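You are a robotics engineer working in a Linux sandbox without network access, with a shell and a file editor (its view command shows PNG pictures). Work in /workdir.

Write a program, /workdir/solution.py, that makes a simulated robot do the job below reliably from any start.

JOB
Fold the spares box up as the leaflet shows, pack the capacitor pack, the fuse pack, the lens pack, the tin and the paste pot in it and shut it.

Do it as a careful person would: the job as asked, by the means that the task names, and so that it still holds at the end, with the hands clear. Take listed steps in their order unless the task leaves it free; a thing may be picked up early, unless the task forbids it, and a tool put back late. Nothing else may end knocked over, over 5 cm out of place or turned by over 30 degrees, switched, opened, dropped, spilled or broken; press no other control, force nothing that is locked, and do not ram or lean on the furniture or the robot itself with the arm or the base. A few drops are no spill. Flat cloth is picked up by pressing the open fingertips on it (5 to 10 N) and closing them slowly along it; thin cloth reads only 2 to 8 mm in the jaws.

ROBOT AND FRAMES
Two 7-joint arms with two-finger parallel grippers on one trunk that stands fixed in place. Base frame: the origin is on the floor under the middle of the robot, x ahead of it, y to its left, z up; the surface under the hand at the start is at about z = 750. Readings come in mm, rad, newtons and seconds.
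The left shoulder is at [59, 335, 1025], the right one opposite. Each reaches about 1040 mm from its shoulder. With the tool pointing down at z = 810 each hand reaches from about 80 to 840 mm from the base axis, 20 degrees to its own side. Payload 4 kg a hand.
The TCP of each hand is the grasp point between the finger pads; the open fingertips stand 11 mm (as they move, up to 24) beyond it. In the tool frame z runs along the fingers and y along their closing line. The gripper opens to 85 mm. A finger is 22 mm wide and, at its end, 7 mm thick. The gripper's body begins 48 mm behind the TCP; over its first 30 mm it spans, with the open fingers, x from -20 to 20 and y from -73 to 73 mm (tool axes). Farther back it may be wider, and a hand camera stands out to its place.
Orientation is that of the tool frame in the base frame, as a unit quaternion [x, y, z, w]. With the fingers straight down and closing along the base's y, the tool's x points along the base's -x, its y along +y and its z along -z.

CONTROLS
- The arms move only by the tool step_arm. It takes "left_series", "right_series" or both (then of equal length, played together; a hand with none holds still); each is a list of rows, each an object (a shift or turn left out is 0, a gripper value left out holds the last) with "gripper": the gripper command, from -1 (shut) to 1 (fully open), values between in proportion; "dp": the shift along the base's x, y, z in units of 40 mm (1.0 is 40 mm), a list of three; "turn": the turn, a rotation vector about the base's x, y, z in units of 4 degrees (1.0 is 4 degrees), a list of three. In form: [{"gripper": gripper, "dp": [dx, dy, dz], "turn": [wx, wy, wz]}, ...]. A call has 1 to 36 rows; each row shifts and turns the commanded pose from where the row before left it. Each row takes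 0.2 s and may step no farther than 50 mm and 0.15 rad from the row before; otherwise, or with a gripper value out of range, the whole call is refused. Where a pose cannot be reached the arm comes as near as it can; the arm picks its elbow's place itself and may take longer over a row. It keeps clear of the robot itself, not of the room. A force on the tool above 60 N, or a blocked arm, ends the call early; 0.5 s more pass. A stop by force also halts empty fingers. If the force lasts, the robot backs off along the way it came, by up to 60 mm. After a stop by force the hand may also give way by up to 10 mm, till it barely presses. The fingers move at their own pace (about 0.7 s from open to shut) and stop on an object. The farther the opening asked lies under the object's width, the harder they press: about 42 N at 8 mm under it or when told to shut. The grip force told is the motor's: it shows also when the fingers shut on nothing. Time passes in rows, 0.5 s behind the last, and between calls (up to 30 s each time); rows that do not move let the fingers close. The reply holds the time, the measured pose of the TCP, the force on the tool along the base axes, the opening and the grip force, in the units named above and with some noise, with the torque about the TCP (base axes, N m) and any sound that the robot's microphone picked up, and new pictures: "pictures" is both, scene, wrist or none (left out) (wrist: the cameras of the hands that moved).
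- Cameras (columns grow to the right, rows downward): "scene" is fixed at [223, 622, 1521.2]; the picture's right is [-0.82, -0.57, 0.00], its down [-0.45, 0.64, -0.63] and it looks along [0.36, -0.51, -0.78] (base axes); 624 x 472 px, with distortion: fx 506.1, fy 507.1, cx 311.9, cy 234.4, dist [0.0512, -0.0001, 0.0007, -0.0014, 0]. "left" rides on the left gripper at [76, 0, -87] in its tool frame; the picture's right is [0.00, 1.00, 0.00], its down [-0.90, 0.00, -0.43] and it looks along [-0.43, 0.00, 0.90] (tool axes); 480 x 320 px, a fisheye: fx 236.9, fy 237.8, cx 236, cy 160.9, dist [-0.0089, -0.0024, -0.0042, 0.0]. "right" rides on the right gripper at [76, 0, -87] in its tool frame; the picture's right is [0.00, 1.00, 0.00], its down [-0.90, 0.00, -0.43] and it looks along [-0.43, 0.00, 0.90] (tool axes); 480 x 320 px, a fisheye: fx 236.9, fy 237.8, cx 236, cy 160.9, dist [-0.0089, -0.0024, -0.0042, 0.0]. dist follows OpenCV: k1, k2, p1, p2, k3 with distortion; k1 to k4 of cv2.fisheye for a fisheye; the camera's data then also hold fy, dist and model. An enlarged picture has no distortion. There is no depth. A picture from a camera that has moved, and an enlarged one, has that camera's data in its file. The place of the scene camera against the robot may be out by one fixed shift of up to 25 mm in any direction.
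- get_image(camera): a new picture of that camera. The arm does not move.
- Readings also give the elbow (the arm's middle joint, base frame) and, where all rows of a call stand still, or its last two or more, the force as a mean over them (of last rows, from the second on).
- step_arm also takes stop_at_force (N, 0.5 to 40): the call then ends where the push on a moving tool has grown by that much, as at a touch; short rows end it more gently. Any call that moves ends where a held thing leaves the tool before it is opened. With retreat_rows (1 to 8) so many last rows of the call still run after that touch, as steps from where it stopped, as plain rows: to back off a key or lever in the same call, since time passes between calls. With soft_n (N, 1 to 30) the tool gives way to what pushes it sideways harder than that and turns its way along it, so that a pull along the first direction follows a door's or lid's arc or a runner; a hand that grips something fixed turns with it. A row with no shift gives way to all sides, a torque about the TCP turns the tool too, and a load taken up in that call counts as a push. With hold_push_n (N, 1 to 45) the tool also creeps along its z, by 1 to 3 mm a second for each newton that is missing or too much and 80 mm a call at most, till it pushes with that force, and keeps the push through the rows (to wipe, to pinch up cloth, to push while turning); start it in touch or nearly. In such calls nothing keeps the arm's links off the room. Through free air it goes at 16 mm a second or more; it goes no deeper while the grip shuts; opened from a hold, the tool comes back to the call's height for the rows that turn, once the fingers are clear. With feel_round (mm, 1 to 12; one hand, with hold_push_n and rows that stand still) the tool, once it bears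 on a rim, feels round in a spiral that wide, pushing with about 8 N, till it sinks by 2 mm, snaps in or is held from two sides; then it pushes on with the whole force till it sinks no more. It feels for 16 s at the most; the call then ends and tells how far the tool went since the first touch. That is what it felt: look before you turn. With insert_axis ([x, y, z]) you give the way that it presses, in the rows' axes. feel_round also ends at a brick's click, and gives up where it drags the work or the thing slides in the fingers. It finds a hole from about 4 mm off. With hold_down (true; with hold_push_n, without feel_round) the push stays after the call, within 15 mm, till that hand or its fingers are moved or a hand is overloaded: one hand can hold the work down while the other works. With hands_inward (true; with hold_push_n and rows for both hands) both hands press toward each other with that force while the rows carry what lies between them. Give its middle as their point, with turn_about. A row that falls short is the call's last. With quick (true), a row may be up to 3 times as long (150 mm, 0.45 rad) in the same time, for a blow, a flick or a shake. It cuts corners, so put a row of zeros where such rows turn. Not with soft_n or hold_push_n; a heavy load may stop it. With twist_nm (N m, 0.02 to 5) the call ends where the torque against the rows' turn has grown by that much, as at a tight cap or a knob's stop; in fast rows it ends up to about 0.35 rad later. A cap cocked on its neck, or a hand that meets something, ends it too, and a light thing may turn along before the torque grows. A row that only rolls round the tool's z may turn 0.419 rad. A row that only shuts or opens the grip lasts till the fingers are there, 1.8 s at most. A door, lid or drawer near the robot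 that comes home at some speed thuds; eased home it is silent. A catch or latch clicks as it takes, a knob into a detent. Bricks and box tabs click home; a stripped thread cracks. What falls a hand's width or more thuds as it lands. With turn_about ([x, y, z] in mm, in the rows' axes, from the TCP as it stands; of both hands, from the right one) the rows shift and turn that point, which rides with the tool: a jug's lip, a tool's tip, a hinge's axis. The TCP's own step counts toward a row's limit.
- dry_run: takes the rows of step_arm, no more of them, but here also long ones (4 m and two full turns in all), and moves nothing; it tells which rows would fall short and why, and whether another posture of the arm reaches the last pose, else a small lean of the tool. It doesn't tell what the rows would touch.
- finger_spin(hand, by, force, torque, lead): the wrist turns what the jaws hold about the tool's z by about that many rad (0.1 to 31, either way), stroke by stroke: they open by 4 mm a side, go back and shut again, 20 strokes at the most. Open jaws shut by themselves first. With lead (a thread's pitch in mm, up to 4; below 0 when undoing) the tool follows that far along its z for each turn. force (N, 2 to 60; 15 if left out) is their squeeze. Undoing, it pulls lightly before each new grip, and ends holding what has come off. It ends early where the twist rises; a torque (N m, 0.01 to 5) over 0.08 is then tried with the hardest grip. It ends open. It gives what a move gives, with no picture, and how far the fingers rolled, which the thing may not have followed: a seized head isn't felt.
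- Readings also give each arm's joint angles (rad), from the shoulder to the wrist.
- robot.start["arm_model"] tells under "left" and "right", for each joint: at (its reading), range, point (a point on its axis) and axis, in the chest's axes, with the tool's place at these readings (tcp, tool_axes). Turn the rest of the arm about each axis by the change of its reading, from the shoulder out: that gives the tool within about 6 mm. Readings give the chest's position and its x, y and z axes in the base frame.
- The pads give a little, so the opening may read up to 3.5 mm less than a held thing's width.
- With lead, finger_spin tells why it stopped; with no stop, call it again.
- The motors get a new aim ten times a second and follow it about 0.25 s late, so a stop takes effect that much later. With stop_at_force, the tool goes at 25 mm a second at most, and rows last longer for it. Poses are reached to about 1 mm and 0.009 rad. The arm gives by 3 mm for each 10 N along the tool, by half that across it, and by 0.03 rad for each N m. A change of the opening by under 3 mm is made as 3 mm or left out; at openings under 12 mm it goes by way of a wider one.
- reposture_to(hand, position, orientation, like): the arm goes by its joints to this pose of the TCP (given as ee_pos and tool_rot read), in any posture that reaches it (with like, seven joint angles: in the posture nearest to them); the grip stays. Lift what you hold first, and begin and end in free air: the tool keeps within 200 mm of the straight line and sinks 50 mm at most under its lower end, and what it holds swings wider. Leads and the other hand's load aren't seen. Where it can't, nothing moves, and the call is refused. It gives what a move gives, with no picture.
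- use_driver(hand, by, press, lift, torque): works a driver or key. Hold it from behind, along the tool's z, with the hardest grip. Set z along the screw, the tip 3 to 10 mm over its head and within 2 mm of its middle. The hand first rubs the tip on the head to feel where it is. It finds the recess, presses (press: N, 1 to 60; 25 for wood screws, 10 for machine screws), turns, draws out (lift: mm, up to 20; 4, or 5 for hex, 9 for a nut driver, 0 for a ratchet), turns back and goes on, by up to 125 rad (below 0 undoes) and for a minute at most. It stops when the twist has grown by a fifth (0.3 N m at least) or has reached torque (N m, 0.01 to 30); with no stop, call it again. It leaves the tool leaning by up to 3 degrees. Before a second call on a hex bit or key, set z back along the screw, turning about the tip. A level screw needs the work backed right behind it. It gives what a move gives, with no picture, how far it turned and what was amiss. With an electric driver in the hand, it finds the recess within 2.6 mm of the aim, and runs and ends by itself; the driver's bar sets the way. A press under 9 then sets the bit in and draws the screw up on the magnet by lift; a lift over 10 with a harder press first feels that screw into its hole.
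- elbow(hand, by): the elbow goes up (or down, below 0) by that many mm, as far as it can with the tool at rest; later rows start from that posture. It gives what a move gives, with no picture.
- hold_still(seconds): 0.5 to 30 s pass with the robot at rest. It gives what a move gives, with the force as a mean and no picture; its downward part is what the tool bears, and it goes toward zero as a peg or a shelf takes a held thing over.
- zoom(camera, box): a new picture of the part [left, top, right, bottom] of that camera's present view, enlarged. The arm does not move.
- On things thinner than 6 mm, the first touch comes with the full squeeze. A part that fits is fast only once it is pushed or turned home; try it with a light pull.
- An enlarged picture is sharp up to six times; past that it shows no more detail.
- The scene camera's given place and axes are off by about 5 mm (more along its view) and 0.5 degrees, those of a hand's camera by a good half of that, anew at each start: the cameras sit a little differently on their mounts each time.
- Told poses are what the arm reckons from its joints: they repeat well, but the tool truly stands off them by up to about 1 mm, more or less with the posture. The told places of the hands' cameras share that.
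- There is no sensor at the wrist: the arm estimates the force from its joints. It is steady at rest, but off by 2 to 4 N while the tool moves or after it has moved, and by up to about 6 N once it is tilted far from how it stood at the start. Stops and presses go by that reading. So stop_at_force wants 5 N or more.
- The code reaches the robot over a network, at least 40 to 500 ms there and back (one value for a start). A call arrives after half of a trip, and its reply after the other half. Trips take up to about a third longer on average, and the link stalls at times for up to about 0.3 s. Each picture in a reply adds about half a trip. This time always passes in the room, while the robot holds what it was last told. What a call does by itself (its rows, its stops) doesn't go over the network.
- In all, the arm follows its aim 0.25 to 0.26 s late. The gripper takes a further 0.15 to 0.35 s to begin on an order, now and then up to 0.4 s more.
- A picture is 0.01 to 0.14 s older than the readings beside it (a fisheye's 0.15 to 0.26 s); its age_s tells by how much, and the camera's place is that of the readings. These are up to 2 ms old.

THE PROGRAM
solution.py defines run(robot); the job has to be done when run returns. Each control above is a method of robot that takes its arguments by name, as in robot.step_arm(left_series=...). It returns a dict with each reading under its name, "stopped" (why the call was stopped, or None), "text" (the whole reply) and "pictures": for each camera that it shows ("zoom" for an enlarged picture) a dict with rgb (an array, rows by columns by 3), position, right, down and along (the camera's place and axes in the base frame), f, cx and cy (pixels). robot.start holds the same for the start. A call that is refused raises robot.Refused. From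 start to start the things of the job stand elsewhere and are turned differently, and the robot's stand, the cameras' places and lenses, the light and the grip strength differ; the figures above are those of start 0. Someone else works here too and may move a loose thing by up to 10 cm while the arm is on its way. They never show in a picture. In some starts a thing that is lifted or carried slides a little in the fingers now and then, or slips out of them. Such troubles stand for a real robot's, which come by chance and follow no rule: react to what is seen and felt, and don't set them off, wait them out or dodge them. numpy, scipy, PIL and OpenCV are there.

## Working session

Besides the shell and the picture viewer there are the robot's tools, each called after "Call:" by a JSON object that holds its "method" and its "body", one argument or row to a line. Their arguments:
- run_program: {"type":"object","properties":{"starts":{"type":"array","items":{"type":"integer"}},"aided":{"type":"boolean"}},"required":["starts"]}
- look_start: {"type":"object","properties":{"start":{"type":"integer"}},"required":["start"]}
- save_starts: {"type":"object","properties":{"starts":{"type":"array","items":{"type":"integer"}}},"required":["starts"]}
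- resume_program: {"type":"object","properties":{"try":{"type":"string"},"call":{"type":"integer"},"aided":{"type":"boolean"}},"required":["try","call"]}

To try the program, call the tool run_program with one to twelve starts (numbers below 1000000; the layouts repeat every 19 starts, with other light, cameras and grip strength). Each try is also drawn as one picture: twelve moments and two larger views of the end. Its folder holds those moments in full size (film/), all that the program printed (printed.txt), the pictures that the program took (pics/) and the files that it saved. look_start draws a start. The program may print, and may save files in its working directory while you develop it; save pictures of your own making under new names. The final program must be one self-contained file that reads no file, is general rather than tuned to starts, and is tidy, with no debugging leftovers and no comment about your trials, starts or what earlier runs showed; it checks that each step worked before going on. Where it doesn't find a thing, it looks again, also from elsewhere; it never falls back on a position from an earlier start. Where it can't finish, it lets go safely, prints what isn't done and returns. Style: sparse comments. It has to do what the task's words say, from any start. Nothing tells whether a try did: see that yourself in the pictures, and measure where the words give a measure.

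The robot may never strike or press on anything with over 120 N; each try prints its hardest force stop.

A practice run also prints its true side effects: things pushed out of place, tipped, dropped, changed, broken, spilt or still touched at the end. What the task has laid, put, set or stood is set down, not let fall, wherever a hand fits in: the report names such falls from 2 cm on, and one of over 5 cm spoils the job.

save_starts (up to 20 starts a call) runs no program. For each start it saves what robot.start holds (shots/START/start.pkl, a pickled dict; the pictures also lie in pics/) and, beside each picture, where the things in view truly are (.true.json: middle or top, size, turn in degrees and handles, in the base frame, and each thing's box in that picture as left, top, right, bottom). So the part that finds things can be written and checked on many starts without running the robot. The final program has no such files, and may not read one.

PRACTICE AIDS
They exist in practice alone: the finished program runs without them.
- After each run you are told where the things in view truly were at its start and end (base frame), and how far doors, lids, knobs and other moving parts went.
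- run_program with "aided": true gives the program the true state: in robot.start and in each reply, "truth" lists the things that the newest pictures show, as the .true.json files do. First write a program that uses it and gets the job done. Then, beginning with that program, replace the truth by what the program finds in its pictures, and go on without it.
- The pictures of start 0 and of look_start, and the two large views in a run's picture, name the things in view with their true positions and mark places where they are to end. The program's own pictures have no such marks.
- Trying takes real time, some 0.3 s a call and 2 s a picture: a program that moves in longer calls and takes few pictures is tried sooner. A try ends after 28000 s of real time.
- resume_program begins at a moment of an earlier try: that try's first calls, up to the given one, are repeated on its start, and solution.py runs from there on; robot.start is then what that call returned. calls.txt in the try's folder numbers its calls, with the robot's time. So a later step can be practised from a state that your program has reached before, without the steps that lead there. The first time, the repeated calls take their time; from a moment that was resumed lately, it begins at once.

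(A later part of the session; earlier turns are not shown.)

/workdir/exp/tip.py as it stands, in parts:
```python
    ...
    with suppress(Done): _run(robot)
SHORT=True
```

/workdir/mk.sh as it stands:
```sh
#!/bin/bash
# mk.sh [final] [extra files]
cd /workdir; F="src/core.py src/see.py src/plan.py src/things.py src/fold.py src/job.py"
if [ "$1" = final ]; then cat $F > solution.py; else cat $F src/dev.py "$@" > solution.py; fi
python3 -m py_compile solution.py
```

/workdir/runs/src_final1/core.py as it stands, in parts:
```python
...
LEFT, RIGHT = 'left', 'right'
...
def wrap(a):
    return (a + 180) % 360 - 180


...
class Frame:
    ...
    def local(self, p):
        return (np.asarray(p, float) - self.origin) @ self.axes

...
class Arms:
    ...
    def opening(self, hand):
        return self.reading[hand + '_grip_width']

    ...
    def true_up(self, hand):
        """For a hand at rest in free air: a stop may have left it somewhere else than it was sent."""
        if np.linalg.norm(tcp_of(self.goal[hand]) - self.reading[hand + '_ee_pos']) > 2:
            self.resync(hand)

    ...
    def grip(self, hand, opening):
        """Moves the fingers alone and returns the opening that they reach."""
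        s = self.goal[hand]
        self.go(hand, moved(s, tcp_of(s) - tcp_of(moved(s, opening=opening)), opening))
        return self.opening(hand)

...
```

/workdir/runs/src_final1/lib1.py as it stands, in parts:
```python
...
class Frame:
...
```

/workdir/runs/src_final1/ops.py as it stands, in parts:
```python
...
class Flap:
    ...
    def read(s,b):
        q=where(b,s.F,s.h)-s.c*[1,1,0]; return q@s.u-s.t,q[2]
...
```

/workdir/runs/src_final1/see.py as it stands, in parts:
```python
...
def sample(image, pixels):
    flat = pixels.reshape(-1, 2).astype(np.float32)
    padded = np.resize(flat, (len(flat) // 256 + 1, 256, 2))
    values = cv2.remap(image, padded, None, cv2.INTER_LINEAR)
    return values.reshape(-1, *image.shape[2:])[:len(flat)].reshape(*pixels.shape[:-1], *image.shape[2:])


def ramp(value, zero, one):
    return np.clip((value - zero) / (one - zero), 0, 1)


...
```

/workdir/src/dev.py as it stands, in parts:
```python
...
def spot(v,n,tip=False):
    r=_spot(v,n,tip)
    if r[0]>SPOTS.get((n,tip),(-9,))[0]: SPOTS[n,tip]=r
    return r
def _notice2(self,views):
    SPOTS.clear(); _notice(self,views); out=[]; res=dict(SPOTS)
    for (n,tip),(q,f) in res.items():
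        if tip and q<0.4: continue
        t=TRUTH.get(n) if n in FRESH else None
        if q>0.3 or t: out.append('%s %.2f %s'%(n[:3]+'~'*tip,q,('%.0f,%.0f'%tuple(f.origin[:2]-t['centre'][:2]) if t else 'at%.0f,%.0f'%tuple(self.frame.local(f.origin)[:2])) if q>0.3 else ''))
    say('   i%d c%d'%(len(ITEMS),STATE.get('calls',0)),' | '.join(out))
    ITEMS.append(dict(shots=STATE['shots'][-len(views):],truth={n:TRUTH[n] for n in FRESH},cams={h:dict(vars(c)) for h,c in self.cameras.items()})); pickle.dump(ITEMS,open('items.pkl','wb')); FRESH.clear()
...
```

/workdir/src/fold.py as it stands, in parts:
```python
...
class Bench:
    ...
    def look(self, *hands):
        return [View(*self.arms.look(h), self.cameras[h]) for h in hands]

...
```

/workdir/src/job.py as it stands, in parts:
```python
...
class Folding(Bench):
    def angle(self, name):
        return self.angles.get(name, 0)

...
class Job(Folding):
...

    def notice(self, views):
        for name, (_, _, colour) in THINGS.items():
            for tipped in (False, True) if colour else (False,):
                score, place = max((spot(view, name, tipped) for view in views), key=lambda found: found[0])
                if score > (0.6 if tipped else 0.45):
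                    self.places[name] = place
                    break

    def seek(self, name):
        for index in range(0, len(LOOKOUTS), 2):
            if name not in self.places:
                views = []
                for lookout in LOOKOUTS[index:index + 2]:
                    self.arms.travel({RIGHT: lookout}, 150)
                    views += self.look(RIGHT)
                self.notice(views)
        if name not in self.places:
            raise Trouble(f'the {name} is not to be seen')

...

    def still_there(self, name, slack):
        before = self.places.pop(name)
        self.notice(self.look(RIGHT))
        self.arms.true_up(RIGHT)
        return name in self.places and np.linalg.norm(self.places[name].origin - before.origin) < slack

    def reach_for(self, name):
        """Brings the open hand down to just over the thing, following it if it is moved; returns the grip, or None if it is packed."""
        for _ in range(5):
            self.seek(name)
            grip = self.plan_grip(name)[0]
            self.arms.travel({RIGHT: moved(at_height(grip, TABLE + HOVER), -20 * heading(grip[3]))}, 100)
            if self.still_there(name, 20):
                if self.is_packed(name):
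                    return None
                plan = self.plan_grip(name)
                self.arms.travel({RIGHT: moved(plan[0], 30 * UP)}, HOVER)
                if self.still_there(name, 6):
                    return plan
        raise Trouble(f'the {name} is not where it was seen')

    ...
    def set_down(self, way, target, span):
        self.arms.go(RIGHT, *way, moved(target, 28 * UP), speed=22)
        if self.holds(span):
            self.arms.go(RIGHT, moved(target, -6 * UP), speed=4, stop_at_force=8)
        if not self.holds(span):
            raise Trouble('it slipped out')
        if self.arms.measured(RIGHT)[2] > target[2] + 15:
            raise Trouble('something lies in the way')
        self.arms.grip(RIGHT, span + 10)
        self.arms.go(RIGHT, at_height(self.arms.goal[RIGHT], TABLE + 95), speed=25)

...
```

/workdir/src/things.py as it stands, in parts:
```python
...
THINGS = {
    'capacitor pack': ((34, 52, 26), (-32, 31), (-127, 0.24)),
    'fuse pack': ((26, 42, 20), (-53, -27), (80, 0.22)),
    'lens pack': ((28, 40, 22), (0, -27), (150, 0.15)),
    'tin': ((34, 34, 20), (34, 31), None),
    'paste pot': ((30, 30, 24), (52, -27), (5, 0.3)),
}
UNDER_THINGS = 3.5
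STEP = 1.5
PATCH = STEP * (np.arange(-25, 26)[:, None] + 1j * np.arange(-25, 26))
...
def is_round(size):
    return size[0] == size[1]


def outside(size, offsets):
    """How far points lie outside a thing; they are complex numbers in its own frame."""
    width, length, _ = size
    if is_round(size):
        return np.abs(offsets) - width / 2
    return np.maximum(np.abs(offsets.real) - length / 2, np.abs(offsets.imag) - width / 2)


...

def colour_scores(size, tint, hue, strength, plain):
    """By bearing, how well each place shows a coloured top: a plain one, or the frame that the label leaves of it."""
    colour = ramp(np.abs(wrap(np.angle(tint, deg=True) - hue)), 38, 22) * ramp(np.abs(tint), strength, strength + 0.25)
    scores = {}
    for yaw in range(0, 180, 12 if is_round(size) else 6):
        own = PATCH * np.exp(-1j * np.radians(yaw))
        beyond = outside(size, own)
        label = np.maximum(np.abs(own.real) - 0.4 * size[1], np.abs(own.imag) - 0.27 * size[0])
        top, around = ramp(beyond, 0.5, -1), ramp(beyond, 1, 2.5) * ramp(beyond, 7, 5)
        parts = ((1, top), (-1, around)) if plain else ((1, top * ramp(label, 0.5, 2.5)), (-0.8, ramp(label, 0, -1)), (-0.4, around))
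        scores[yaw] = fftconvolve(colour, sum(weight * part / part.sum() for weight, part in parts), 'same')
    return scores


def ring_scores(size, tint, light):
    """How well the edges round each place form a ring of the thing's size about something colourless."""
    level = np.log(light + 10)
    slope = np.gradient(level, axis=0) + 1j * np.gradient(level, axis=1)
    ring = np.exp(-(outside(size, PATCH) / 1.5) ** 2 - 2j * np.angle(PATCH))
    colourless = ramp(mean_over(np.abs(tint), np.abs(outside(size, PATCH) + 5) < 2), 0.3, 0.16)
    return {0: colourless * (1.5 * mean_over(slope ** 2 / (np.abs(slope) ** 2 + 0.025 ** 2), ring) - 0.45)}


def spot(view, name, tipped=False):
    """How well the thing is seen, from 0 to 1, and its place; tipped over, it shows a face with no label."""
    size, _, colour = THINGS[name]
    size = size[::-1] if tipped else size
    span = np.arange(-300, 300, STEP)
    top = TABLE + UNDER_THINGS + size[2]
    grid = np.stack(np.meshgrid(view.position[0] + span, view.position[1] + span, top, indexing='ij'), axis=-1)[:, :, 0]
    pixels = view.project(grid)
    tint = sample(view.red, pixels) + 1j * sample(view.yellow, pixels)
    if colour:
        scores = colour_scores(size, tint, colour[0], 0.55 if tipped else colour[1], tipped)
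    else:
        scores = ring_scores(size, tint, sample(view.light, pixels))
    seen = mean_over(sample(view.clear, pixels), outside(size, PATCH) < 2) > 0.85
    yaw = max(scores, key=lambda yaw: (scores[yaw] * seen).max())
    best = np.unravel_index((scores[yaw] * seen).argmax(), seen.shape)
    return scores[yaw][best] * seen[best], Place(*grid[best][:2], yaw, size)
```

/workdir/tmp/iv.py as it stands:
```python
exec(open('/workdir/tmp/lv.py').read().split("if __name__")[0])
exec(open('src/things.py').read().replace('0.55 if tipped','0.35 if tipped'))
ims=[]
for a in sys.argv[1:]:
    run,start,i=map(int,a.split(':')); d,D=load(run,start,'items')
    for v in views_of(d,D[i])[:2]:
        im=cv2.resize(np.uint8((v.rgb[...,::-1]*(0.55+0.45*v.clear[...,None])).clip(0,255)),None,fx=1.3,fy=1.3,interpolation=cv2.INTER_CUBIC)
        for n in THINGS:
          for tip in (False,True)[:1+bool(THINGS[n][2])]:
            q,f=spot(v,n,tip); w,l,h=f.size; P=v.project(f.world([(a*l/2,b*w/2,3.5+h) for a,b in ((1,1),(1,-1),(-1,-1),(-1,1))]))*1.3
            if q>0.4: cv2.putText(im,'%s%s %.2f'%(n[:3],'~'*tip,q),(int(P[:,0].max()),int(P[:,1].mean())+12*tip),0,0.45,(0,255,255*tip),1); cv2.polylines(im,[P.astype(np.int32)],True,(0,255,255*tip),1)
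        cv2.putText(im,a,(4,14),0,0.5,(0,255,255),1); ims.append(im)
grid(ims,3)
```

```bash
cd /workdir; python3 - <<'EOF'
p='src/things.py'; s=open(p).read()
old=s[s.index("def colour_scores("):s.index("def ring_scores(")]
new='''def colour_scores(size, tint, hue, strength, plain):
    """By bearing, how well each place shows a coloured top: the frame that the label leaves of it or, for less, a plain one."""
    hues = np.angle(tint, deg=True)
    colour = ramp(np.abs(wrap(hues - hue)), 38, 22) * ramp(np.abs(tint), strength, strength + 0.25)
    if plain:
        colour *= 0.7 * ramp(np.abs(hues - CARD_HUE), 7, 14)
    scores = {}
    for yaw in range(0, 180, 12 if is_round(size) else 6):
        own = PATCH * np.exp(-1j * np.radians(yaw))
        beyond = outside(size, own)
        label = np.maximum(np.abs(own.real) - 0.4 * size[1], np.abs(own.imag) - 0.27 * size[0])
        top, around = ramp(beyond, 0.5, -1), ramp(beyond, 1, 2.5) * ramp(beyond, 7, 5)
        parts = ((1, top), (-0.7, around)) if plain else ((1, top * ramp(label, 0.5, 2.5)), (-0.8, ramp(label, 0, -1)), (-0.4, around))
        scores[yaw] = fftconvolve(colour, sum(weight * part / part.sum() for weight, part in parts), 'same')
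    return scores


'''
s=s.replace(old,new)
s=s.replace('''    if colour:
        scores = colour_scores(size, tint, colour[0], 0.55 if tipped else colour[1], tipped)
    else:
        scores = ring_scores(size, tint, sample(view.light, pixels))
''','''    scores = colour_scores(size, tint, *colour, tipped) if colour else ring_scores(size, tint, sample(view.light, pixels))
''')
s=s.replace("UNDER_THINGS = 3.5\n","CARD_HUE = 60\nUNDER_THINGS = 3.5\n")
open(p,'w').write(s)

p='src/job.py'; s=open(p).read()
old=s[s.index("    def notice(self, views):"):s.index("    def seek(self, name):")]
new='''    def notice(self, views):
        for name, (_, _, colour) in THINGS.items():
            ways = (False, True) if colour and name not in self.places else (False,)
            score, place = max((spot(view, name, tipped) for view in views for tipped in ways), key=lambda found: found[0])
            if score > 0.45:
                self.places[name] = place

'''
s=s.replace(old,new)
old=s[s.index("    def still_there(self, name, slack):"):s.index("    def reach_for(")]
new='''    def still_there(self, name, grip, slack):
        """Looks whether the thing lies within the slack of the grip, across the jaws and between them."""
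        del self.places[name]
        self.notice(self.look(RIGHT))
        self.arms.true_up(RIGHT)
        return name in self.places and np.all(np.abs(Frame(*grip[:2], grip[3]).local(self.places[name].origin)[:2]) < slack)

'''
s=s.replace(old,new)
s=s.replace("if self.still_there(name, 20):","if self.still_there(name, grip, (20, 20)):")
s=s.replace("if self.still_there(name, 6):","if self.still_there(name, plan[0], (17, 7)):")
s=s.replace("self.arms.grip(RIGHT, span + 10)","self.arms.grip(RIGHT, max(span, self.arms.opening(RIGHT)) + 10)")
open(p,'w').write(s)
p='src/dev.py'; s=open(p).read()
s=s.replace("if tip and q<0.4: continue","if tip and q<0.35: continue")
open(p,'w').write(s)
EOF
sed -i "s/^STR=float.*$//" tmp/ds2.py; sed -i "/0.55 if tipped/d" tmp/iv.py; python3 tmp/ds2.py 0 3
```

```text
242
capacitor pack lying: ['0.55/3/u0.41', '0.69/1/u0.32', '0.68/2/u0.30', '0.64/3/u0.27', '0.69/2/u0.32', '0.59/4/u0.43', '0.63/6/u0.30']
    false: [('061_start14', 12, 0.1), ('042_start12', 5, 0.08), ('049_start107', 5, 0.07), ('055_start126', 5, 0.06), ('051_start115', 3, 0.01), ('055_start120', 0, 0.01)]
fuse pack lying: ['0.57/1/u0.30', '0.67/2/u0.30', '0.69/2/u0.30', '0.69/2/u0.30', '0.57/1/u0.30', '0.52/2/u0.29', '0.70/1/u0.31']
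    false: [('049_start105', 2, 0.14), ('048_start29', 2, 0.14), ('049_start103', 5, 0.13), ('051_start124', 2, 0.13), ('046_start8', 0, 0.13), ('042_start0', 0, 0.13)]
lens pack lying: ['0.69/1/u0.31', '0.56/2/u0.28', '0.67/2/u0.30', '0.64/1/u0.29', '0.69/2/u0.33', '0.67/2/u0.31']
    false: [('055_start111', 5, 0.55), ('061_start102', 8, 0.07), ('048_start4', 2, 0.01), ('048_start14', 9, 0.0), ('048_start14', 0, 0.0), ('055_start116', 10, 0.0)]
paste pot lying: []
    false: [('055_start111', 5, 0.52), ('048_start29', 8, 0.38), ('061_start102', 8, 0.24), ('051_start124', 8, 0.23), ('051_start118', 6, 0.11), ('051_start111', 2, 0.1)]
```

```bash
cd /workdir; ./mk.sh && python3 tmp/mock.py 1 3 5 8 10 12 15 18 | cut -c1-150; sed -i 's/^SHORT=True/SHORT=False/' exp/tip.py; ./mk.sh exp/tip.py; python3 -c "print([(s,s%19) for s in (147,134,136,138,141,143,145,148,150,151)])"
```

```text
== 1 t525 ['[475.  90.] -20']
== 3 t522 ['[455. 120.] -15']
== 5 t512 ['[435. 160.] -10']
   fold_ear[-1, -1]   EASE 3 right at 7 of 8 fold_ear 1165
   lift_front   EASE 3 right at 0 of 5 approach 893
== 8 t516 ['[455. 155.] -15']
== 10 t516 ['[500. 115.] -15']
== 12 t521 ['[450. 145.] -40']
   shut_lid   EASE -4 right at 0 of 1 shut_lid 1329
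   shut_lid   EASE -12 right at 0 of 1 shut_lid 1331
   shut_lid   EASE -9 right at 1 of 4 shut_lid 1338
== 15 t510 ['[445. 140.] -15']
== 18 t529 ['[475.  90.] -20']
[(147, 14), (134, 1), (136, 3), (138, 5), (141, 8), (143, 10), (145, 12), (148, 15), (150, 17), (151, 18)]
```

Call:
{"method": "run_program", "body": {
  "starts": [147,134,136,138,141,143,145,148,150,151],
  "aided": true
}}

```text
start 147: the program ran to its end; ended at 896 s after 495 calls; force stops 0; side effects: none; picture: runs/062_start147/film.png
truly, at the start (base frame, mm): spares box middle [571.0, 53.0, 752.0], turned -42.0 degrees; capacitor pack middle [595.0, -361.0, 767.0], turned -159.0 degrees; spares box inside top [572.0, 54.0, 753.0], turned -42.0 degrees; fuse pack middle [553.0, -194.0, 764.0], turned -152.0 degrees; lens pack middle [532.0, -297.0, 765.0], turned -161.0 degrees; tin middle [593.0, -269.0, 764.0], turned -150.0 degrees; paste pot middle [491.0, -222.0, 766.0], turned -150.0 degrees; spares box left side middle [479.0, 137.0, 752.0], turned to 0.0 degrees (shut 90.0, open 0.0); spares box left back ear middle [542.0, 206.0, 752.0], turned to 0.0 degrees (shut 90.0, open 0.0); spares box back wall middle [634.0, 123.0, 752.0], turned to 0.0 degrees (shut 90.0, open 0.0); spares box left front ear middle [414.0, 65.0, 752.0], turned to 0.0 degrees (shut 90.0, open 0.0); spares box front wall middle [507.0, -17.0, 752.0], turned to -0.0 degrees (shut 90.0, open 0.0); spares box left lid wing middle [612.0, 267.0, 752.0], turned to 0.0 degrees (shut 90.0, open 0.0); spares box wall top middle [490.0, -36.0, 752.0], turned to 0.0 degrees (shut 90.0, open 0.0); spares box lid middle [694.0, 188.0, 752.0], turned to -0.0 degrees (shut 90.0, open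 0.0); spares box inner wall middle [473.0, -55.0, 752.0], turned to 0.0 degrees (shut 90.0, open 0.0)
truly, at the end (base frame, mm): spares box inside top [481.0, 93.0, 753.0], turned -21.0 degrees; black parts tray middle [560.0, -284.0, 755.0], turned -156.0 degrees; spares box back wall middle [506.0, 159.0, 774.0], turned to 87.1 degrees (shut 90.0, open 0.0); yellow cloth middle [754.0, 422.0, 772.0], its own corners [[644.0, 391.0, 751.0], [767.0, 386.0, 751.0], [798.0, 503.0, 751.0], [725.0, 368.0, 772.0]], 18% lying open; spares box wall top middle [456.0, 27.0, 797.0], turned to 90.7 degrees (shut 90.0, open 0.0); spares box left side middle [385.0, 127.0, 774.0], turned to 89.8 degrees (shut 90.0, open 0.0)
truly, parts that move: spares box left side turns from 90 (shut) to 0 (open) degrees: 0 at the start, 0 to 158.5 on the way, 89.8 at the end; spares box left back ear turns from 90 (shut) to 0 (open) degrees: 0 at the start, -71.4 to 161.4 on the way, 89.4 at the end; spares box back wall turns from 90 (shut) to 0 (open) degrees: 0 at the start, -0.1 to 90.6 on the way, 87.1 at the end; spares box left front ear turns from 90 (shut) to 0 (open) degrees: 0 at the start, -71.5 to 159.4 on the way, 89.6 at the end; spares box front wall turns from 90 (shut) to 0 (open) degrees: -0 at the start, -0 to 90.6 on the way, 89.3 at the end; spares box left lid wing turns from 90 (shut) to 0 (open) degrees: 0 at the start, 0 to 156.2 on the way, 90.5 at the end; spares box wall top turns from 90 (shut) to 0 (open) degrees: 0 at the start, 0 to 99.3 on the way, 90.7 at the end; spares box lid turns from 90 (shut) to 0 (open) degrees: -0 at the start, -0.1 to 92.4 on the way, 92.4 at the end

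start 134: the program ran to its end; ended at 830 s after 464 calls; force stops 0; side effects: none; picture: runs/062_start134/film.png
truly, at the start (base frame, mm): spares box middle [515.0, 3.0, 752.0], turned 12.0 degrees; capacitor pack middle [471.0, -404.0, 767.0], turned 168.0 degrees; spares box inside top [515.0, 5.0, 753.0], turned 12.0 degrees; fuse pack middle [528.0, -241.0, 764.0], turned 175.0 degrees; lens pack middle [454.0, -315.0, 765.0], turned 166.0 degrees; tin middle [520.0, -326.0, 764.0], turned 177.0 degrees; paste pot middle [460.0, -230.0, 766.0], turned 177.0 degrees; spares box back wall middle [495.0, 95.0, 752.0], turned to -0.0 degrees (shut 90.0, open 0.0); spares box left back ear middle [374.0, 68.0, 752.0], turned to 0.0 degrees (shut 90.0, open 0.0); spares box left side middle [394.0, -23.0, 752.0], turned to 0.0 degrees (shut 90.0, open 0.0); spares box lid middle [477.0, 182.0, 752.0], turned to -0.0 degrees (shut 90.0, open 0.0); spares box left lid wing middle [365.0, 161.0, 752.0], turned to 0.0 degrees (shut 90.0, open 0.0); spares box front wall middle [535.0, -89.0, 752.0], turned to -0.0 degrees (shut 90.0, open 0.0); spares box left front ear middle [415.0, -118.0, 752.0], turned to -0.0 degrees (shut 90.0, open 0.0); spares box right back ear middle [617.0, 121.0, 752.0], turned to 0.0 degrees (shut 90.0, open 0.0); spares box right side middle [637.0, 29.0, 752.0], turned to 0.0 degrees (shut 90.0, open 0.0)
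truly, at the end (base frame, mm): spares box inside top [482.0, 93.0, 753.0], turned -20.0 degrees; black parts tray middle [484.0, -320.0, 755.0], turned 171.0 degrees; yellow cloth middle [704.0, 422.0, 772.0], its own corners [[594.0, 391.0, 751.0], [718.0, 385.0, 751.0], [748.0, 502.0, 751.0], [675.0, 368.0, 772.0]], 18% lying open; spares box back wall middle [506.0, 159.0, 774.0], turned to 87.1 degrees (shut 90.0, open 0.0); spares box left lid wing middle [392.0, 128.0, 780.0], turned to 91.7 degrees (shut 90.0, open 0.0); spares box wall top middle [457.0, 27.0, 797.0], turned to 88.2 degrees (shut 90.0, open 0.0); spares box left side middle [386.0, 126.0, 774.0], turned to 90.5 degrees (shut 90.0, open 0.0)
truly, parts that move: spares box back wall turns from 90 (shut) to 0 (open) degrees: -0 at the start, -0.2 to 90.6 on the way, 87.1 at the end; spares box left back ear turns from 90 (shut) to 0 (open) degrees: 0 at the start, -71.1 to 163.6 on the way, 89.4 at the end; spares box left side turns from 90 (shut) to 0 (open) degrees: 0 at the start, 0 to 158.4 on the way, 90.5 at the end; spares box lid turns from 90 (shut) to 0 (open) degrees: -0 at the start, -0.1 to 92.4 on the way, 92.4 at the end; spares box left lid wing turns from 90 (shut) to 0 (open) degrees: 0 at the start, 0 to 158.2 on the way, 91.7 at the end; spares box front wall turns from 90 (shut) to 0 (open) degrees: -0 at the start, -0 to 90.6 on the way, 89.3 at the end; spares box left front ear turns from 90 (shut) to 0 (open) degrees: -0 at the start, -71.2 to 157.9 on the way, 89.6 at the end; spares box right back ear turns from 90 (shut) to 0 (open) degrees: 0 at the start, -73.1 to 158.8 on the way, 89.3 at the end

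start 136: the program ran to its end; ended at 723 s after 420 calls; force stops 0; side effects: none; picture: runs/062_start136/film.png
truly, at the start (base frame, mm): spares box middle [343.0, 129.0, 752.0], turned -94.0 degrees; capacitor pack middle [403.0, -185.0, 767.0], turned 104.0 degrees; spares box inside top [344.0, 129.0, 753.0], turned -94.0 degrees; fuse pack middle [575.0, -163.0, 764.0], turned 111.0 degrees; lens pack middle [475.0, -130.0, 765.0], turned 102.0 degrees; tin middle [495.0, -193.0, 764.0], turned 113.0 degrees; paste pot middle [554.0, -97.0, 766.0], turned 113.0 degrees; spares box back wall middle [437.0, 122.0, 752.0], turned to -0.0 degrees (shut 90.0, open 0.0); spares box lid middle [525.0, 115.0, 752.0], turned to 0.0 degrees (shut 90.0, open 0.0); spares box right back ear middle [426.0, -2.0, 752.0], turned to 0.0 degrees (shut 90.0, open 0.0); spares box right lid wing middle [519.0, 1.0, 752.0], turned to 0.0 degrees (shut 90.0, open 0.0); black parts tray middle [484.0, -159.0, 755.0], turned 107.0 degrees; spares box right side middle [333.0, 5.0, 752.0], turned to 0.0 degrees (shut 90.0, open 0.0); spares box lid flap middle [610.0, 108.0, 752.0], turned to 0.0 degrees (shut 90.0, open 0.0); spares box left back ear middle [446.0, 245.0, 752.0], turned to 0.0 degrees (shut 90.0, open 0.0); spares box left lid wing middle [537.0, 228.0, 752.0], turned to 0.0 degrees (shut 90.0, open 0.0)
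truly, at the end (base frame, mm): spares box inside top [466.0, 117.0, 753.0], turned -15.0 degrees; black parts tray middle [484.0, -159.0, 755.0], turned 107.0 degrees; yellow cloth middle [654.0, 522.0, 772.0], its own corners [[544.0, 491.0, 751.0], [668.0, 485.0, 751.0], [698.0, 602.0, 751.0], [625.0, 468.0, 772.0]], 18% lying open; spares box back wall middle [485.0, 185.0, 774.0], turned to 87.1 degrees (shut 90.0, open 0.0); spares box left side middle [368.0, 142.0, 774.0], turned to 89.7 degrees (shut 90.0, open 0.0); spares box lid middle [467.0, 122.0, 797.0], turned to 92.5 degrees (shut 90.0, open 0.0)
truly, parts that move: spares box back wall turns from 90 (shut) to 0 (open) degrees: -0 at the start, -0.4 to 90.6 on the way, 87.1 at the end; spares box lid turns from 90 (shut) to 0 (open) degrees: 0 at the start, -0.1 to 92.5 on the way, 92.5 at the end; spares box right back ear turns from 90 (shut) to 0 (open) degrees: 0 at the start, -75.2 to 161.3 on the way, 89.4 at the end; spares box right lid wing turns from 90 (shut) to 0 (open) degrees: 0 at the start, 0 to 157.7 on the way, 91.5 at the end; spares box right side turns from 90 (shut) to 0 (open) degrees: 0 at the start, 0 to 159.7 on the way, 89.8 at the end; spares box lid flap turns from 90 (shut) to 0 (open) degrees: 0 at the start, -1.1 to 102.5 on the way, 86.9 at the end; spares box left back ear turns from 90 (shut) to 0 (open) degrees: 0 at the start, -75 to 159.7 on the way, 89.4 at the end; spares box left lid wing turns from 90 (shut) to 0 (open) degrees: 0 at the start, 0 to 158.7 on the way, 92.1 at the end

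start 138: the program ran to its end; ended at 1014 s after 586 calls; force stops 0; side effects: none; picture: runs/062_start138/film.png
truly, at the start (base frame, mm): spares box middle [378.0, 228.0, 752.0], turned -83.0 degrees; capacitor pack middle [455.0, -95.0, 767.0], turned 54.0 degrees; spares box inside top [380.0, 228.0, 753.0], turned -83.0 degrees; fuse pack middle [581.0, -213.0, 764.0], turned 61.0 degrees; lens pack middle [543.0, -115.0, 765.0], turned 52.0 degrees; tin middle [507.0, -171.0, 764.0], turned 63.0 degrees; paste pot middle [618.0, -155.0, 766.0], turned 63.0 degrees; spares box right back ear middle [487.0, 117.0, 752.0], turned to 0.0 degrees (shut 90.0, open 0.0); spares box right lid wing middle [578.0, 139.0, 752.0], turned to 0.0 degrees (shut 90.0, open 0.0); spares box back wall middle [472.0, 240.0, 752.0], turned to -0.0 degrees (shut 90.0, open 0.0); spares box lid middle [560.0, 251.0, 752.0], turned to -0.0 degrees (shut 90.0, open 0.0); spares box right side middle [394.0, 105.0, 752.0], turned to 0.0 degrees (shut 90.0, open 0.0); spares box lid flap middle [644.0, 262.0, 752.0], turned to -0.0 degrees (shut 90.0, open 0.0); spares box left lid wing middle [548.0, 365.0, 752.0], turned to 0.0 degrees (shut 90.0, open 0.0); spares box left back ear middle [455.0, 363.0, 752.0], turned to 0.0 degrees (shut 90.0, open 0.0); spares box right front ear middle [298.0, 92.0, 752.0], turned to -0.0 degrees (shut 90.0, open 0.0)
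truly, at the end (base frame, mm): spares box inside top [442.0, 165.0, 753.0], turned -12.0 degrees; black parts tray middle [527.0, -142.0, 755.0], turned 57.0 degrees; spares box back wall middle [456.0, 235.0, 774.0], turned to 87.2 degrees (shut 90.0, open 0.0); yellow cloth middle [654.0, 572.0, 772.0], its own corners [[544.0, 541.0, 751.0], [667.0, 536.0, 751.0], [698.0, 653.0, 751.0], [625.0, 518.0, 772.0]], 18% lying open; spares box left lid wing middle [348.0, 188.0, 779.0], turned to 91.1 degrees (shut 90.0, open 0.0); spares box lid middle [443.0, 171.0, 796.0], turned to 93.0 degrees (shut 90.0, open 0.0); spares box left side middle [342.0, 184.0, 774.0], turned to 89.7 degrees (shut 90.0, open 0.0); spares box right lid wing middle [538.0, 148.0, 779.0], turned to 89.7 degrees (shut 90.0, open 0.0)
truly, parts that move: spares box right back ear turns from 90 (shut) to 0 (open) degrees: 0 at the start, -72.9 to 163.4 on the way, 89.4 at the end; spares box right lid wing turns from 90 (shut) to 0 (open) degrees: 0 at the start, 0 to 154.6 on the way, 89.7 at the end; spares box back wall turns from 90 (shut) to 0 (open) degrees: -0 at the start, -0.4 to 90.6 on the way, 87.2 at the end; spares box lid turns from 90 (shut) to 0 (open) degrees: -0 at the start, -0 to 93 on the way, 93 at the end; spares box right side turns from 90 (shut) to 0 (open) degrees: 0 at the start, 0 to 159 on the way, 90 at the end; spares box lid flap turns from 90 (shut) to 0 (open) degrees: -0 at the start, -1.3 to 98.3 on the way, 86.5 at the end; spares box left lid wing turns from 90 (shut) to 0 (open) degrees: 0 at the start, 0 to 156.9 on the way, 91.1 at the end; spares box left back ear turns from 90 (shut) to 0 (open) degrees: 0 at the start, -72.1 to 162.1 on the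 way, 89.4 at the end

start 141: the program ran to its end; ended at 864 s after 438 calls; force stops 0; side effects: none; picture: runs/062_start141/film.png
truly, at the start (base frame, mm): spares box middle [543.0, 195.0, 752.0], turned -102.0 degrees; capacitor pack middle [461.0, -104.0, 767.0], turned 93.0 degrees; spares box inside top [545.0, 195.0, 753.0], turned -102.0 degrees; fuse pack middle [634.0, -116.0, 764.0], turned 100.0 degrees; lens pack middle [542.0, -64.0, 765.0], turned 91.0 degrees; tin middle [550.0, -130.0, 764.0], turned 102.0 degrees; paste pot middle [626.0, -47.0, 766.0], turned 102.0 degrees; spares box front wall middle [451.0, 214.0, 752.0], turned to -0.0 degrees (shut 90.0, open 0.0); spares box wall top middle [426.0, 220.0, 752.0], turned to -0.0 degrees (shut 90.0, open 0.0); spares box right side middle [518.0, 73.0, 752.0], turned to 0.0 degrees (shut 90.0, open 0.0); spares box back wall middle [636.0, 175.0, 752.0], turned to -0.0 degrees (shut 90.0, open 0.0); spares box right front ear middle [423.0, 93.0, 752.0], turned to -0.0 degrees (shut 90.0, open 0.0); spares box inner wall middle [401.0, 225.0, 752.0], turned to 0.0 degrees (shut 90.0, open 0.0); spares box left side middle [569.0, 316.0, 752.0], turned to 0.0 degrees (shut 90.0, open 0.0); spares box right back ear middle [610.0, 54.0, 752.0], turned to 0.0 degrees (shut 90.0, open 0.0); spares box left front ear middle [474.0, 336.0, 752.0], turned to -0.0 degrees (shut 90.0, open 0.0)
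truly, at the end (base frame, mm): spares box middle [484.0, 161.0, 752.0], turned -40.0 degrees; capacitor pack middle [478.0, 202.0, 770.0], turned 50.0 degrees; spares box inside top [485.0, 163.0, 753.0], turned -40.0 degrees; fuse pack middle [634.0, -116.0, 764.0], turned 100.0 degrees; lens pack middle [542.0, -64.0, 765.0], turned 91.0 degrees; tin middle [550.0, -130.0, 764.0], turned 102.0 degrees; paste pot middle [626.0, -47.0, 766.0], turned 102.0 degrees; spares box left lid wing middle [515.0, 348.0, 822.0], turned to 90.6 degrees (shut 90.0, open 0.0); spares box lid flap middle [632.0, 336.0, 858.0], turned to 51.0 degrees (shut 90.0, open 0.0); spares box left back ear middle [472.0, 264.0, 774.0], turned to 84.2 degrees (shut 90.0, open 0.0); spares box lid middle [593.0, 291.0, 806.0], turned to 4.3 degrees (shut 90.0, open 0.0); spares box left side middle [407.0, 227.0, 774.0], turned to 90.2 degrees (shut 90.0, open 0.0); black parts tray middle [546.0, -94.0, 755.0], turned 96.0 degrees; spares box back wall middle [544.0, 232.0, 762.0], turned to 26.4 degrees (shut 90.0, open 0.0); spares box right lid wing middle [664.0, 223.0, 822.0], turned to 90.1 degrees (shut 90.0, open 0.0); yellow cloth middle [754.0, 572.0, 772.0], its own corners [[644.0, 541.0, 751.0], [768.0, 535.0, 751.0], [798.0, 652.0, 751.0], [725.0, 518.0, 772.0]], 18% lying open
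truly, parts that move: spares box front wall turns from 90 (shut) to 0 (open) degrees: -0 at the start, -0 to 90.6 on the way, 89.3 at the end; spares box wall top turns from 90 (shut) to 0 (open) degrees: -0 at the start, -0 to 99.3 on the way, 88.3 at the end; spares box right side turns from 90 (shut) to 0 (open) degrees: 0 at the start, 0 to 159.4 on the way, 90.1 at the end; spares box back wall turns from 90 (shut) to 0 (open) degrees: -0 at the start, -0 to 75.5 on the way, 26.4 at the end; spares box right front ear turns from 90 (shut) to 0 (open) degrees: -0 at the start, -74.3 to 157.6 on the way, 89.6 at the end; spares box inner wall turns from 90 (shut) to 0 (open) degrees: 0 at the start, 0 to 108.5 on the way, 90.8 at the end; spares box left side turns from 90 (shut) to 0 (open) degrees: 0 at the start, 0 to 159.1 on the way, 90.2 at the end; spares box right back ear turns from 90 (shut) to 0 (open) degrees: 0 at the start, -74.3 to 160.2 on the way, 84 at the end
Stopped: the capacitor pack is not to be seen. Not done: packing the capacitor pack, packing the fuse pack, packing the lens pack, packing the tin, packing the paste pot, checking the packing, shutting the lid

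start 143: the program ran to its end; ended at 740 s after 433 calls; force stops 0; side effects: none; picture: runs/062_start143/film.png
truly, at the start (base frame, mm): spares box middle [509.0, 153.0, 752.0], turned -91.0 degrees; capacitor pack middle [701.0, -226.0, 767.0], turned -133.0 degrees; spares box inside top [511.0, 153.0, 753.0], turned -91.0 degrees; fuse pack middle [591.0, -93.0, 764.0], turned -126.0 degrees; lens pack middle [616.0, -195.0, 765.0], turned -135.0 degrees; tin middle [659.0, -144.0, 764.0], turned -124.0 degrees; paste pot middle [546.0, -145.0, 766.0], turned -124.0 degrees; spares box back wall middle [604.0, 152.0, 752.0], turned to -0.0 degrees (shut 90.0, open 0.0); spares box right side middle [508.0, 29.0, 752.0], turned to 0.0 degrees (shut 90.0, open 0.0); spares box front wall middle [415.0, 155.0, 752.0], turned to -0.0 degrees (shut 90.0, open 0.0); spares box right back ear middle [601.0, 28.0, 752.0], turned to 0.0 degrees (shut 90.0, open 0.0); spares box wall top middle [389.0, 155.0, 752.0], turned to -0.0 degrees (shut 90.0, open 0.0); spares box left side middle [511.0, 277.0, 752.0], turned to 0.0 degrees (shut 90.0, open 0.0); spares box right front ear middle [411.0, 31.0, 752.0], turned to -0.0 degrees (shut 90.0, open 0.0); spares box left back ear middle [605.0, 276.0, 752.0], turned to 0.0 degrees (shut 90.0, open 0.0); spares box inner wall middle [364.0, 155.0, 752.0], turned to -0.0 degrees (shut 90.0, open 0.0)
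truly, at the end (base frame, mm): spares box inside top [506.0, 121.0, 753.0], turned -16.0 degrees; black parts tray middle [636.0, -171.0, 755.0], turned -130.0 degrees; spares box back wall middle [525.0, 189.0, 774.0], turned to 87.1 degrees (shut 90.0, open 0.0); spares box left side middle [408.0, 146.0, 774.0], turned to 89.9 degrees (shut 90.0, open 0.0); spares box lid middle [507.0, 126.0, 797.0], turned to 92.7 degrees (shut 90.0, open 0.0)
truly, parts that move: spares box back wall turns from 90 (shut) to 0 (open) degrees: -0 at the start, -0.2 to 90.6 on the way, 87.1 at the end; spares box right side turns from 90 (shut) to 0 (open) degrees: 0 at the start, 0 to 159.4 on the way, 89.7 at the end; spares box front wall turns from 90 (shut) to 0 (open) degrees: -0 at the start, -0 to 90.6 on the way, 89.4 at the end; spares box right back ear turns from 90 (shut) to 0 (open) degrees: 0 at the start, -74.1 to 159.7 on the way, 89.4 at the end; spares box wall top turns from 90 (shut) to 0 (open) degrees: -0 at the start, -0 to 99.2 on the way, 93.4 at the end; spares box left side turns from 90 (shut) to 0 (open) degrees: 0 at the start, 0 to 158.6 on the way, 89.9 at the end; spares box right front ear turns from 90 (shut) to 0 (open) degrees: -0 at the start, -74.1 to 158.2 on the way, 89.6 at the end; spares box left back ear turns from 90 (shut) to 0 (open) degrees: 0 at the start, -71.8 to 162 on the way, 89.4 at the end

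start 145: the program ran to its end; ended at 989 s after 566 calls; force stops 0; side effects: none; picture: runs/062_start145/film.png
truly, at the start (base frame, mm): spares box middle [528.0, 169.0, 752.0], turned 108.0 degrees; capacitor pack middle [535.0, -265.0, 767.0], turned 172.0 degrees; spares box inside top [527.0, 169.0, 753.0], turned 108.0 degrees; fuse pack middle [580.0, -98.0, 764.0], turned 179.0 degrees; lens pack middle [511.0, -177.0, 765.0], turned 170.0 degrees; tin middle [578.0, -183.0, 764.0], turned -179.0 degrees; paste pot middle [512.0, -92.0, 766.0], turned -179.0 degrees; spares box back wall middle [439.0, 140.0, 752.0], turned to -0.0 degrees (shut 90.0, open 0.0); spares box lid middle [354.0, 112.0, 752.0], turned to -0.0 degrees (shut 90.0, open 0.0); spares box left back ear middle [478.0, 22.0, 752.0], turned to 0.0 degrees (shut 90.0, open 0.0); spares box left lid wing middle [387.0, 3.0, 752.0], turned to 0.0 degrees (shut 90.0, open 0.0); spares box left side middle [567.0, 51.0, 752.0], turned to 0.0 degrees (shut 90.0, open 0.0); black parts tray middle [542.0, -180.0, 755.0], turned 175.0 degrees; spares box right back ear middle [400.0, 257.0, 752.0], turned to 0.0 degrees (shut 90.0, open 0.0); spares box right lid wing middle [316.0, 219.0, 752.0], turned to 0.0 degrees (shut 90.0, open 0.0); spares box lid flap middle [274.0, 85.0, 752.0], turned to 0.0 degrees (shut 90.0, open 0.0)
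truly, at the end (base frame, mm): spares box middle [456.0, 142.0, 752.0], turned -40.0 degrees; capacitor pack middle [452.0, 184.0, 770.0], turned -131.0 degrees; spares box inside top [457.0, 144.0, 753.0], turned -40.0 degrees; fuse pack middle [399.0, 156.0, 766.0], turned -130.0 degrees; lens pack middle [441.0, 122.0, 767.0], turned -130.0 degrees; tin middle [504.0, 143.0, 763.0], turned -174.0 degrees; paste pot middle [479.0, 88.0, 765.0], turned -174.0 degrees; spares box left lid wing middle [422.0, 256.0, 850.0], turned to 83.6 degrees (shut 90.0, open 0.0); black parts tray middle [542.0, -180.0, 755.0], turned 175.0 degrees; spares box lid flap middle [488.0, 181.0, 927.0], turned to 36.4 degrees (shut 90.0, open 0.0); spares box lid middle [509.0, 205.0, 851.0], turned to 53.5 degrees (shut 90.0, open 0.0); spares box left back ear middle [443.0, 245.0, 774.0], turned to 86.2 degrees (shut 90.0, open 0.0); spares box left side middle [378.0, 208.0, 774.0], turned to 89.0 degrees (shut 90.0, open 0.0); yellow cloth middle [704.0, 522.0, 772.0], its own corners [[594.0, 491.0, 751.0], [718.0, 485.0, 751.0], [748.0, 602.0, 751.0], [675.0, 468.0, 772.0]], 18% lying open; spares box back wall middle [511.0, 208.0, 769.0], turned to 51.8 degrees (shut 90.0, open 0.0); spares box right lid wing middle [573.0, 128.0, 850.0], turned to 83.5 degrees (shut 90.0, open 0.0)
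truly, parts that move: spares box back wall turns from 90 (shut) to 0 (open) degrees: -0 at the start, -0.3 to 90.6 on the way, 51.8 at the end; spares box lid turns from 90 (shut) to 0 (open) degrees: -0 at the start, -0 to 89.5 on the way, 53.5 at the end; spares box left back ear turns from 90 (shut) to 0 (open) degrees: 0 at the start, -65.4 to 162.1 on the way, 86.2 at the end; spares box left lid wing turns from 90 (shut) to 0 (open) degrees: 0 at the start, 0 to 158.9 on the way, 83.6 at the end; spares box left side turns from 90 (shut) to 0 (open) degrees: 0 at the start, 0 to 156.8 on the way, 89 at the end; spares box right back ear turns from 90 (shut) to 0 (open) degrees: 0 at the start, -75.6 to 160.2 on the way, 121.7 at the end; spares box right lid wing turns from 90 (shut) to 0 (open) degrees: 0 at the start, 0 to 154 on the way, 83.5 at the end; spares box lid flap turns from 90 (shut) to 0 (open) degrees: 0 at the start, -0.9 to 100.3 on the way, 36.4 at the end
Stopped: the lid did not stay shut. Not done: shutting the lid

start 148: the program ran to its end; ended at 778 s after 419 calls; force stops 0; side effects: none; picture: runs/062_start148/film.png
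truly, at the start (base frame, mm): spares box middle [499.0, 174.0, 752.0], turned -70.0 degrees; capacitor pack middle [608.0, -70.0, 767.0], turned -59.0 degrees; spares box inside top [501.0, 174.0, 753.0], turned -70.0 degrees; fuse pack middle [450.0, -140.0, 764.0], turned -52.0 degrees; lens pack middle [555.0, -144.0, 765.0], turned -61.0 degrees; tin middle [518.0, -88.0, 764.0], turned -50.0 degrees; paste pot middle [489.0, -197.0, 766.0], turned -50.0 degrees; black parts tray middle [538.0, -118.0, 755.0], turned -56.0 degrees; spares box front wall middle [411.0, 141.0, 752.0], turned to -0.0 degrees (shut 90.0, open 0.0); spares box wall top middle [387.0, 132.0, 752.0], turned to 0.0 degrees (shut 90.0, open 0.0); spares box inner wall middle [363.0, 123.0, 752.0], turned to 0.0 degrees (shut 90.0, open 0.0); spares box left front ear middle [365.0, 256.0, 752.0], turned to -0.0 degrees (shut 90.0, open 0.0); spares box left side middle [456.0, 290.0, 752.0], turned to -0.0 degrees (shut 90.0, open 0.0); spares box right front ear middle [452.0, 24.0, 752.0], turned to 0.0 degrees (shut 90.0, open 0.0); spares box right side middle [543.0, 57.0, 752.0], turned to 0.0 degrees (shut 90.0, open 0.0); spares box back wall middle [588.0, 207.0, 752.0], turned to 0.0 degrees (shut 90.0, open 0.0)
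truly, at the end (base frame, mm): spares box inside top [449.0, 143.0, 753.0], turned -16.0 degrees; yellow cloth middle [654.0, 572.0, 772.0], its own corners [[544.0, 541.0, 751.0], [668.0, 535.0, 751.0], [698.0, 652.0, 751.0], [625.0, 518.0, 772.0]], 18% lying open; black parts tray middle [538.0, -118.0, 755.0], turned -56.0 degrees; spares box back wall middle [469.0, 212.0, 774.0], turned to 87.1 degrees (shut 90.0, open 0.0); spares box left side middle [351.0, 170.0, 774.0], turned to 90.3 degrees (shut 90.0, open 0.0); spares box lid middle [451.0, 149.0, 797.0], turned to 92.3 degrees (shut 90.0, open 0.0)
truly, parts that move: spares box front wall turns from 90 (shut) to 0 (open) degrees: -0 at the start, -0 to 90.6 on the way, 89.4 at the end; spares box wall top turns from 90 (shut) to 0 (open) degrees: 0 at the start, 0 to 99 on the way, 86.2 at the end; spares box inner wall turns from 90 (shut) to 0 (open) degrees: 0 at the start, 0 to 109.9 on the way, 93.4 at the end; spares box left front ear turns from 90 (shut) to 0 (open) degrees: -0 at the start, -74.3 to 156.6 on the way, 89.6 at the end; spares box left side turns from 90 (shut) to 0 (open) degrees: -0 at the start, -0 to 159.4 on the way, 90.3 at the end; spares box right front ear turns from 90 (shut) to 0 (open) degrees: 0 at the start, -70.9 to 160.1 on the way, 89.6 at the end; spares box right side turns from 90 (shut) to 0 (open) degrees: 0 at the start, 0 to 158.4 on the way, 89.7 at the end; spares box back wall turns from 90 (shut) to 0 (open) degrees: 0 at the start, -0.6 to 90.6 on the way, 87.1 at the end

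start 150: the program ran to its end; ended at 708 s after 423 calls; force stops 0; side effects: none; picture: runs/062_start150/film.png
truly, at the start (base frame, mm): spares box middle [582.0, 21.0, 752.0], turned -68.0 degrees; capacitor pack middle [538.0, -247.0, 767.0], turned 87.0 degrees; spares box inside top [583.0, 22.0, 753.0], turned -68.0 degrees; fuse pack middle [708.0, -276.0, 764.0], turned 94.0 degrees; lens pack middle [623.0, -215.0, 765.0], turned 85.0 degrees; tin middle [623.0, -282.0, 764.0], turned 96.0 degrees; paste pot middle [708.0, -207.0, 766.0], turned 96.0 degrees; spares box left front ear middle [445.0, 99.0, 752.0], turned to -0.0 degrees (shut 90.0, open 0.0); black parts tray middle [623.0, -246.0, 755.0], turned 90.0 degrees; spares box left side middle [535.0, 136.0, 752.0], turned to -0.0 degrees (shut 90.0, open 0.0); spares box front wall middle [494.0, -15.0, 752.0], turned to -0.0 degrees (shut 90.0, open 0.0); spares box wall top middle [470.0, -24.0, 752.0], turned to 0.0 degrees (shut 90.0, open 0.0); spares box inner wall middle [447.0, -34.0, 752.0], turned to 0.0 degrees (shut 90.0, open 0.0); spares box left back ear middle [622.0, 171.0, 752.0], turned to 0.0 degrees (shut 90.0, open 0.0); spares box right front ear middle [539.0, -130.0, 752.0], turned to 0.0 degrees (shut 90.0, open 0.0); spares box back wall middle [669.0, 56.0, 752.0], turned to 0.0 degrees (shut 90.0, open 0.0)
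truly, at the end (base frame, mm): spares box middle [481.0, 91.0, 752.0], turned -20.0 degrees; spares box inside top [481.0, 93.0, 753.0], turned -20.0 degrees; black parts tray middle [623.0, -246.0, 755.0], turned 90.0 degrees; spares box left back ear middle [433.0, 182.0, 774.0], turned to 89.4 degrees (shut 90.0, open 0.0); spares box back wall middle [506.0, 159.0, 774.0], turned to 87.1 degrees (shut 90.0, open 0.0); spares box left lid wing middle [392.0, 128.0, 780.0], turned to 91.8 degrees (shut 90.0, open 0.0); yellow cloth middle [754.0, 422.0, 772.0], its own corners [[644.0, 391.0, 751.0], [768.0, 385.0, 751.0], [798.0, 502.0, 751.0], [725.0, 368.0, 772.0]], 18% lying open; spares box wall top middle [457.0, 27.0, 796.0], turned to 93.0 degrees (shut 90.0, open 0.0); spares box left side middle [385.0, 126.0, 774.0], turned to 89.7 degrees (shut 90.0, open 0.0); spares box front wall middle [456.0, 24.0, 774.0], turned to 89.4 degrees (shut 90.0, open 0.0)
truly, parts that move: spares box left front ear turns from 90 (shut) to 0 (open) degrees: -0 at the start, -68.3 to 158.4 on the way, 89.6 at the end; spares box left side turns from 90 (shut) to 0 (open) degrees: -0 at the start, -0 to 157.5 on the way, 89.7 at the end; spares box front wall turns from 90 (shut) to 0 (open) degrees: -0 at the start, -0 to 90.6 on the way, 89.4 at the end; spares box wall top turns from 90 (shut) to 0 (open) degrees: 0 at the start, 0 to 99 on the way, 93 at the end; spares box inner wall turns from 90 (shut) to 0 (open) degrees: 0 at the start, 0 to 108.8 on the way, 86.1 at the end; spares box left back ear turns from 90 (shut) to 0 (open) degrees: 0 at the start, -68.2 to 161.3 on the way, 89.4 at the end; spares box right front ear turns from 90 (shut) to 0 (open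) degrees: 0 at the start, -72.4 to 157.8 on the way, 89.6 at the end; spares box back wall turns from 90 (shut) to 0 (open) degrees: 0 at the start, -0.4 to 90.6 on the way, 87.1 at the end

start 151: the program ran to its end; ended at 949 s after 510 calls; force stops 0; side effects: none; picture: runs/062_start151/film.png
truly, at the start (base frame, mm): spares box middle [534.0, 122.0, 752.0], turned 28.0 degrees; capacitor pack middle [502.0, -171.0, 767.0], turned 12.0 degrees; spares box inside top [533.0, 123.0, 753.0], turned 28.0 degrees; fuse pack middle [516.0, -343.0, 764.0], turned 19.0 degrees; lens pack middle [554.0, -245.0, 765.0], turned 10.0 degrees; tin middle [489.0, -262.0, 764.0], turned 21.0 degrees; paste pot middle [583.0, -325.0, 766.0], turned 21.0 degrees; spares box left side middle [424.0, 64.0, 752.0], turned to -0.0 degrees (shut 90.0, open 0.0); spares box left front ear middle [469.0, -21.0, 752.0], turned to -0.0 degrees (shut 90.0, open 0.0); spares box left back ear middle [381.0, 147.0, 752.0], turned to 0.0 degrees (shut 90.0, open 0.0); black parts tray middle [524.0, -253.0, 755.0], turned 15.0 degrees; spares box front wall middle [578.0, 38.0, 752.0], turned to -0.0 degrees (shut 90.0, open 0.0); spares box wall top middle [590.0, 15.0, 752.0], turned to 0.0 degrees (shut 90.0, open 0.0); spares box back wall middle [490.0, 205.0, 752.0], turned to -0.0 degrees (shut 90.0, open 0.0); spares box inner wall middle [602.0, -7.0, 752.0], turned to 0.0 degrees (shut 90.0, open 0.0); spares box left lid wing middle [347.0, 234.0, 752.0], turned to 0.0 degrees (shut 90.0, open 0.0)
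truly, at the end (base frame, mm): spares box middle [480.0, 91.0, 752.0], turned -21.0 degrees; capacitor pack middle [464.0, 131.0, 770.0], turned 70.0 degrees; spares box inside top [480.0, 92.0, 753.0], turned -21.0 degrees; fuse pack middle [514.0, -339.0, 767.0], turned 18.0 degrees; lens pack middle [553.0, -238.0, 768.0], turned 12.0 degrees; tin middle [489.0, -262.0, 764.0], turned 21.0 degrees; paste pot middle [583.0, -325.0, 766.0], turned 21.0 degrees; spares box lid flap middle [560.0, 305.0, 856.0], turned to 53.9 degrees (shut 90.0, open 0.0); spares box left lid wing middle [447.0, 278.0, 820.0], turned to 92.7 degrees (shut 90.0, open 0.0); black parts tray middle [524.0, -253.0, 755.0], turned 15.0 degrees; spares box lid middle [540.0, 250.0, 804.0], turned to 6.3 degrees (shut 90.0, open 0.0); yellow cloth middle [704.0, 472.0, 772.0], its own corners [[594.0, 441.0, 751.0], [717.0, 436.0, 751.0], [748.0, 553.0, 751.0], [675.0, 418.0, 772.0]], 18% lying open; spares box left back ear middle [433.0, 184.0, 774.0], turned to 83.4 degrees (shut 90.0, open 0.0); spares box right lid wing middle [628.0, 210.0, 820.0], turned to 89.4 degrees (shut 90.0, open 0.0); spares box back wall middle [512.0, 177.0, 761.0], turned to 24.3 degrees (shut 90.0, open 0.0); spares box wall top middle [455.0, 26.0, 797.0], turned to 88.9 degrees (shut 90.0, open 0.0)
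truly, parts that move: spares box left side turns from 90 (shut) to 0 (open) degrees: -0 at the start, -0 to 157.5 on the way, 90 at the end; spares box left front ear turns from 90 (shut) to 0 (open) degrees: -0 at the start, -68.2 to 160.2 on the way, 89.6 at the end; spares box left back ear turns from 90 (shut) to 0 (open) degrees: 0 at the start, -68.1 to 160.8 on the way, 83.4 at the end; spares box front wall turns from 90 (shut) to 0 (open) degrees: -0 at the start, -0 to 90.6 on the way, 89.3 at the end; spares box wall top turns from 90 (shut) to 0 (open) degrees: 0 at the start, 0 to 99.1 on the way, 88.9 at the end; spares box back wall turns from 90 (shut) to 0 (open) degrees: -0 at the start, -0.3 to 73.5 on the way, 24.3 at the end; spares box inner wall turns from 90 (shut) to 0 (open) degrees: 0 at the start, 0 to 109.3 on the way, 90.2 at the end; spares box left lid wing turns from 90 (shut) to 0 (open) degrees: 0 at the start, 0 to 158.2 on the way, 92.7 at the end
Stopped: the capacitor pack is not to be seen. Not done: packing the capacitor pack, packing the fuse pack, packing the lens pack, packing the tin, packing the paste pot, checking the packing, shutting the lid
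```

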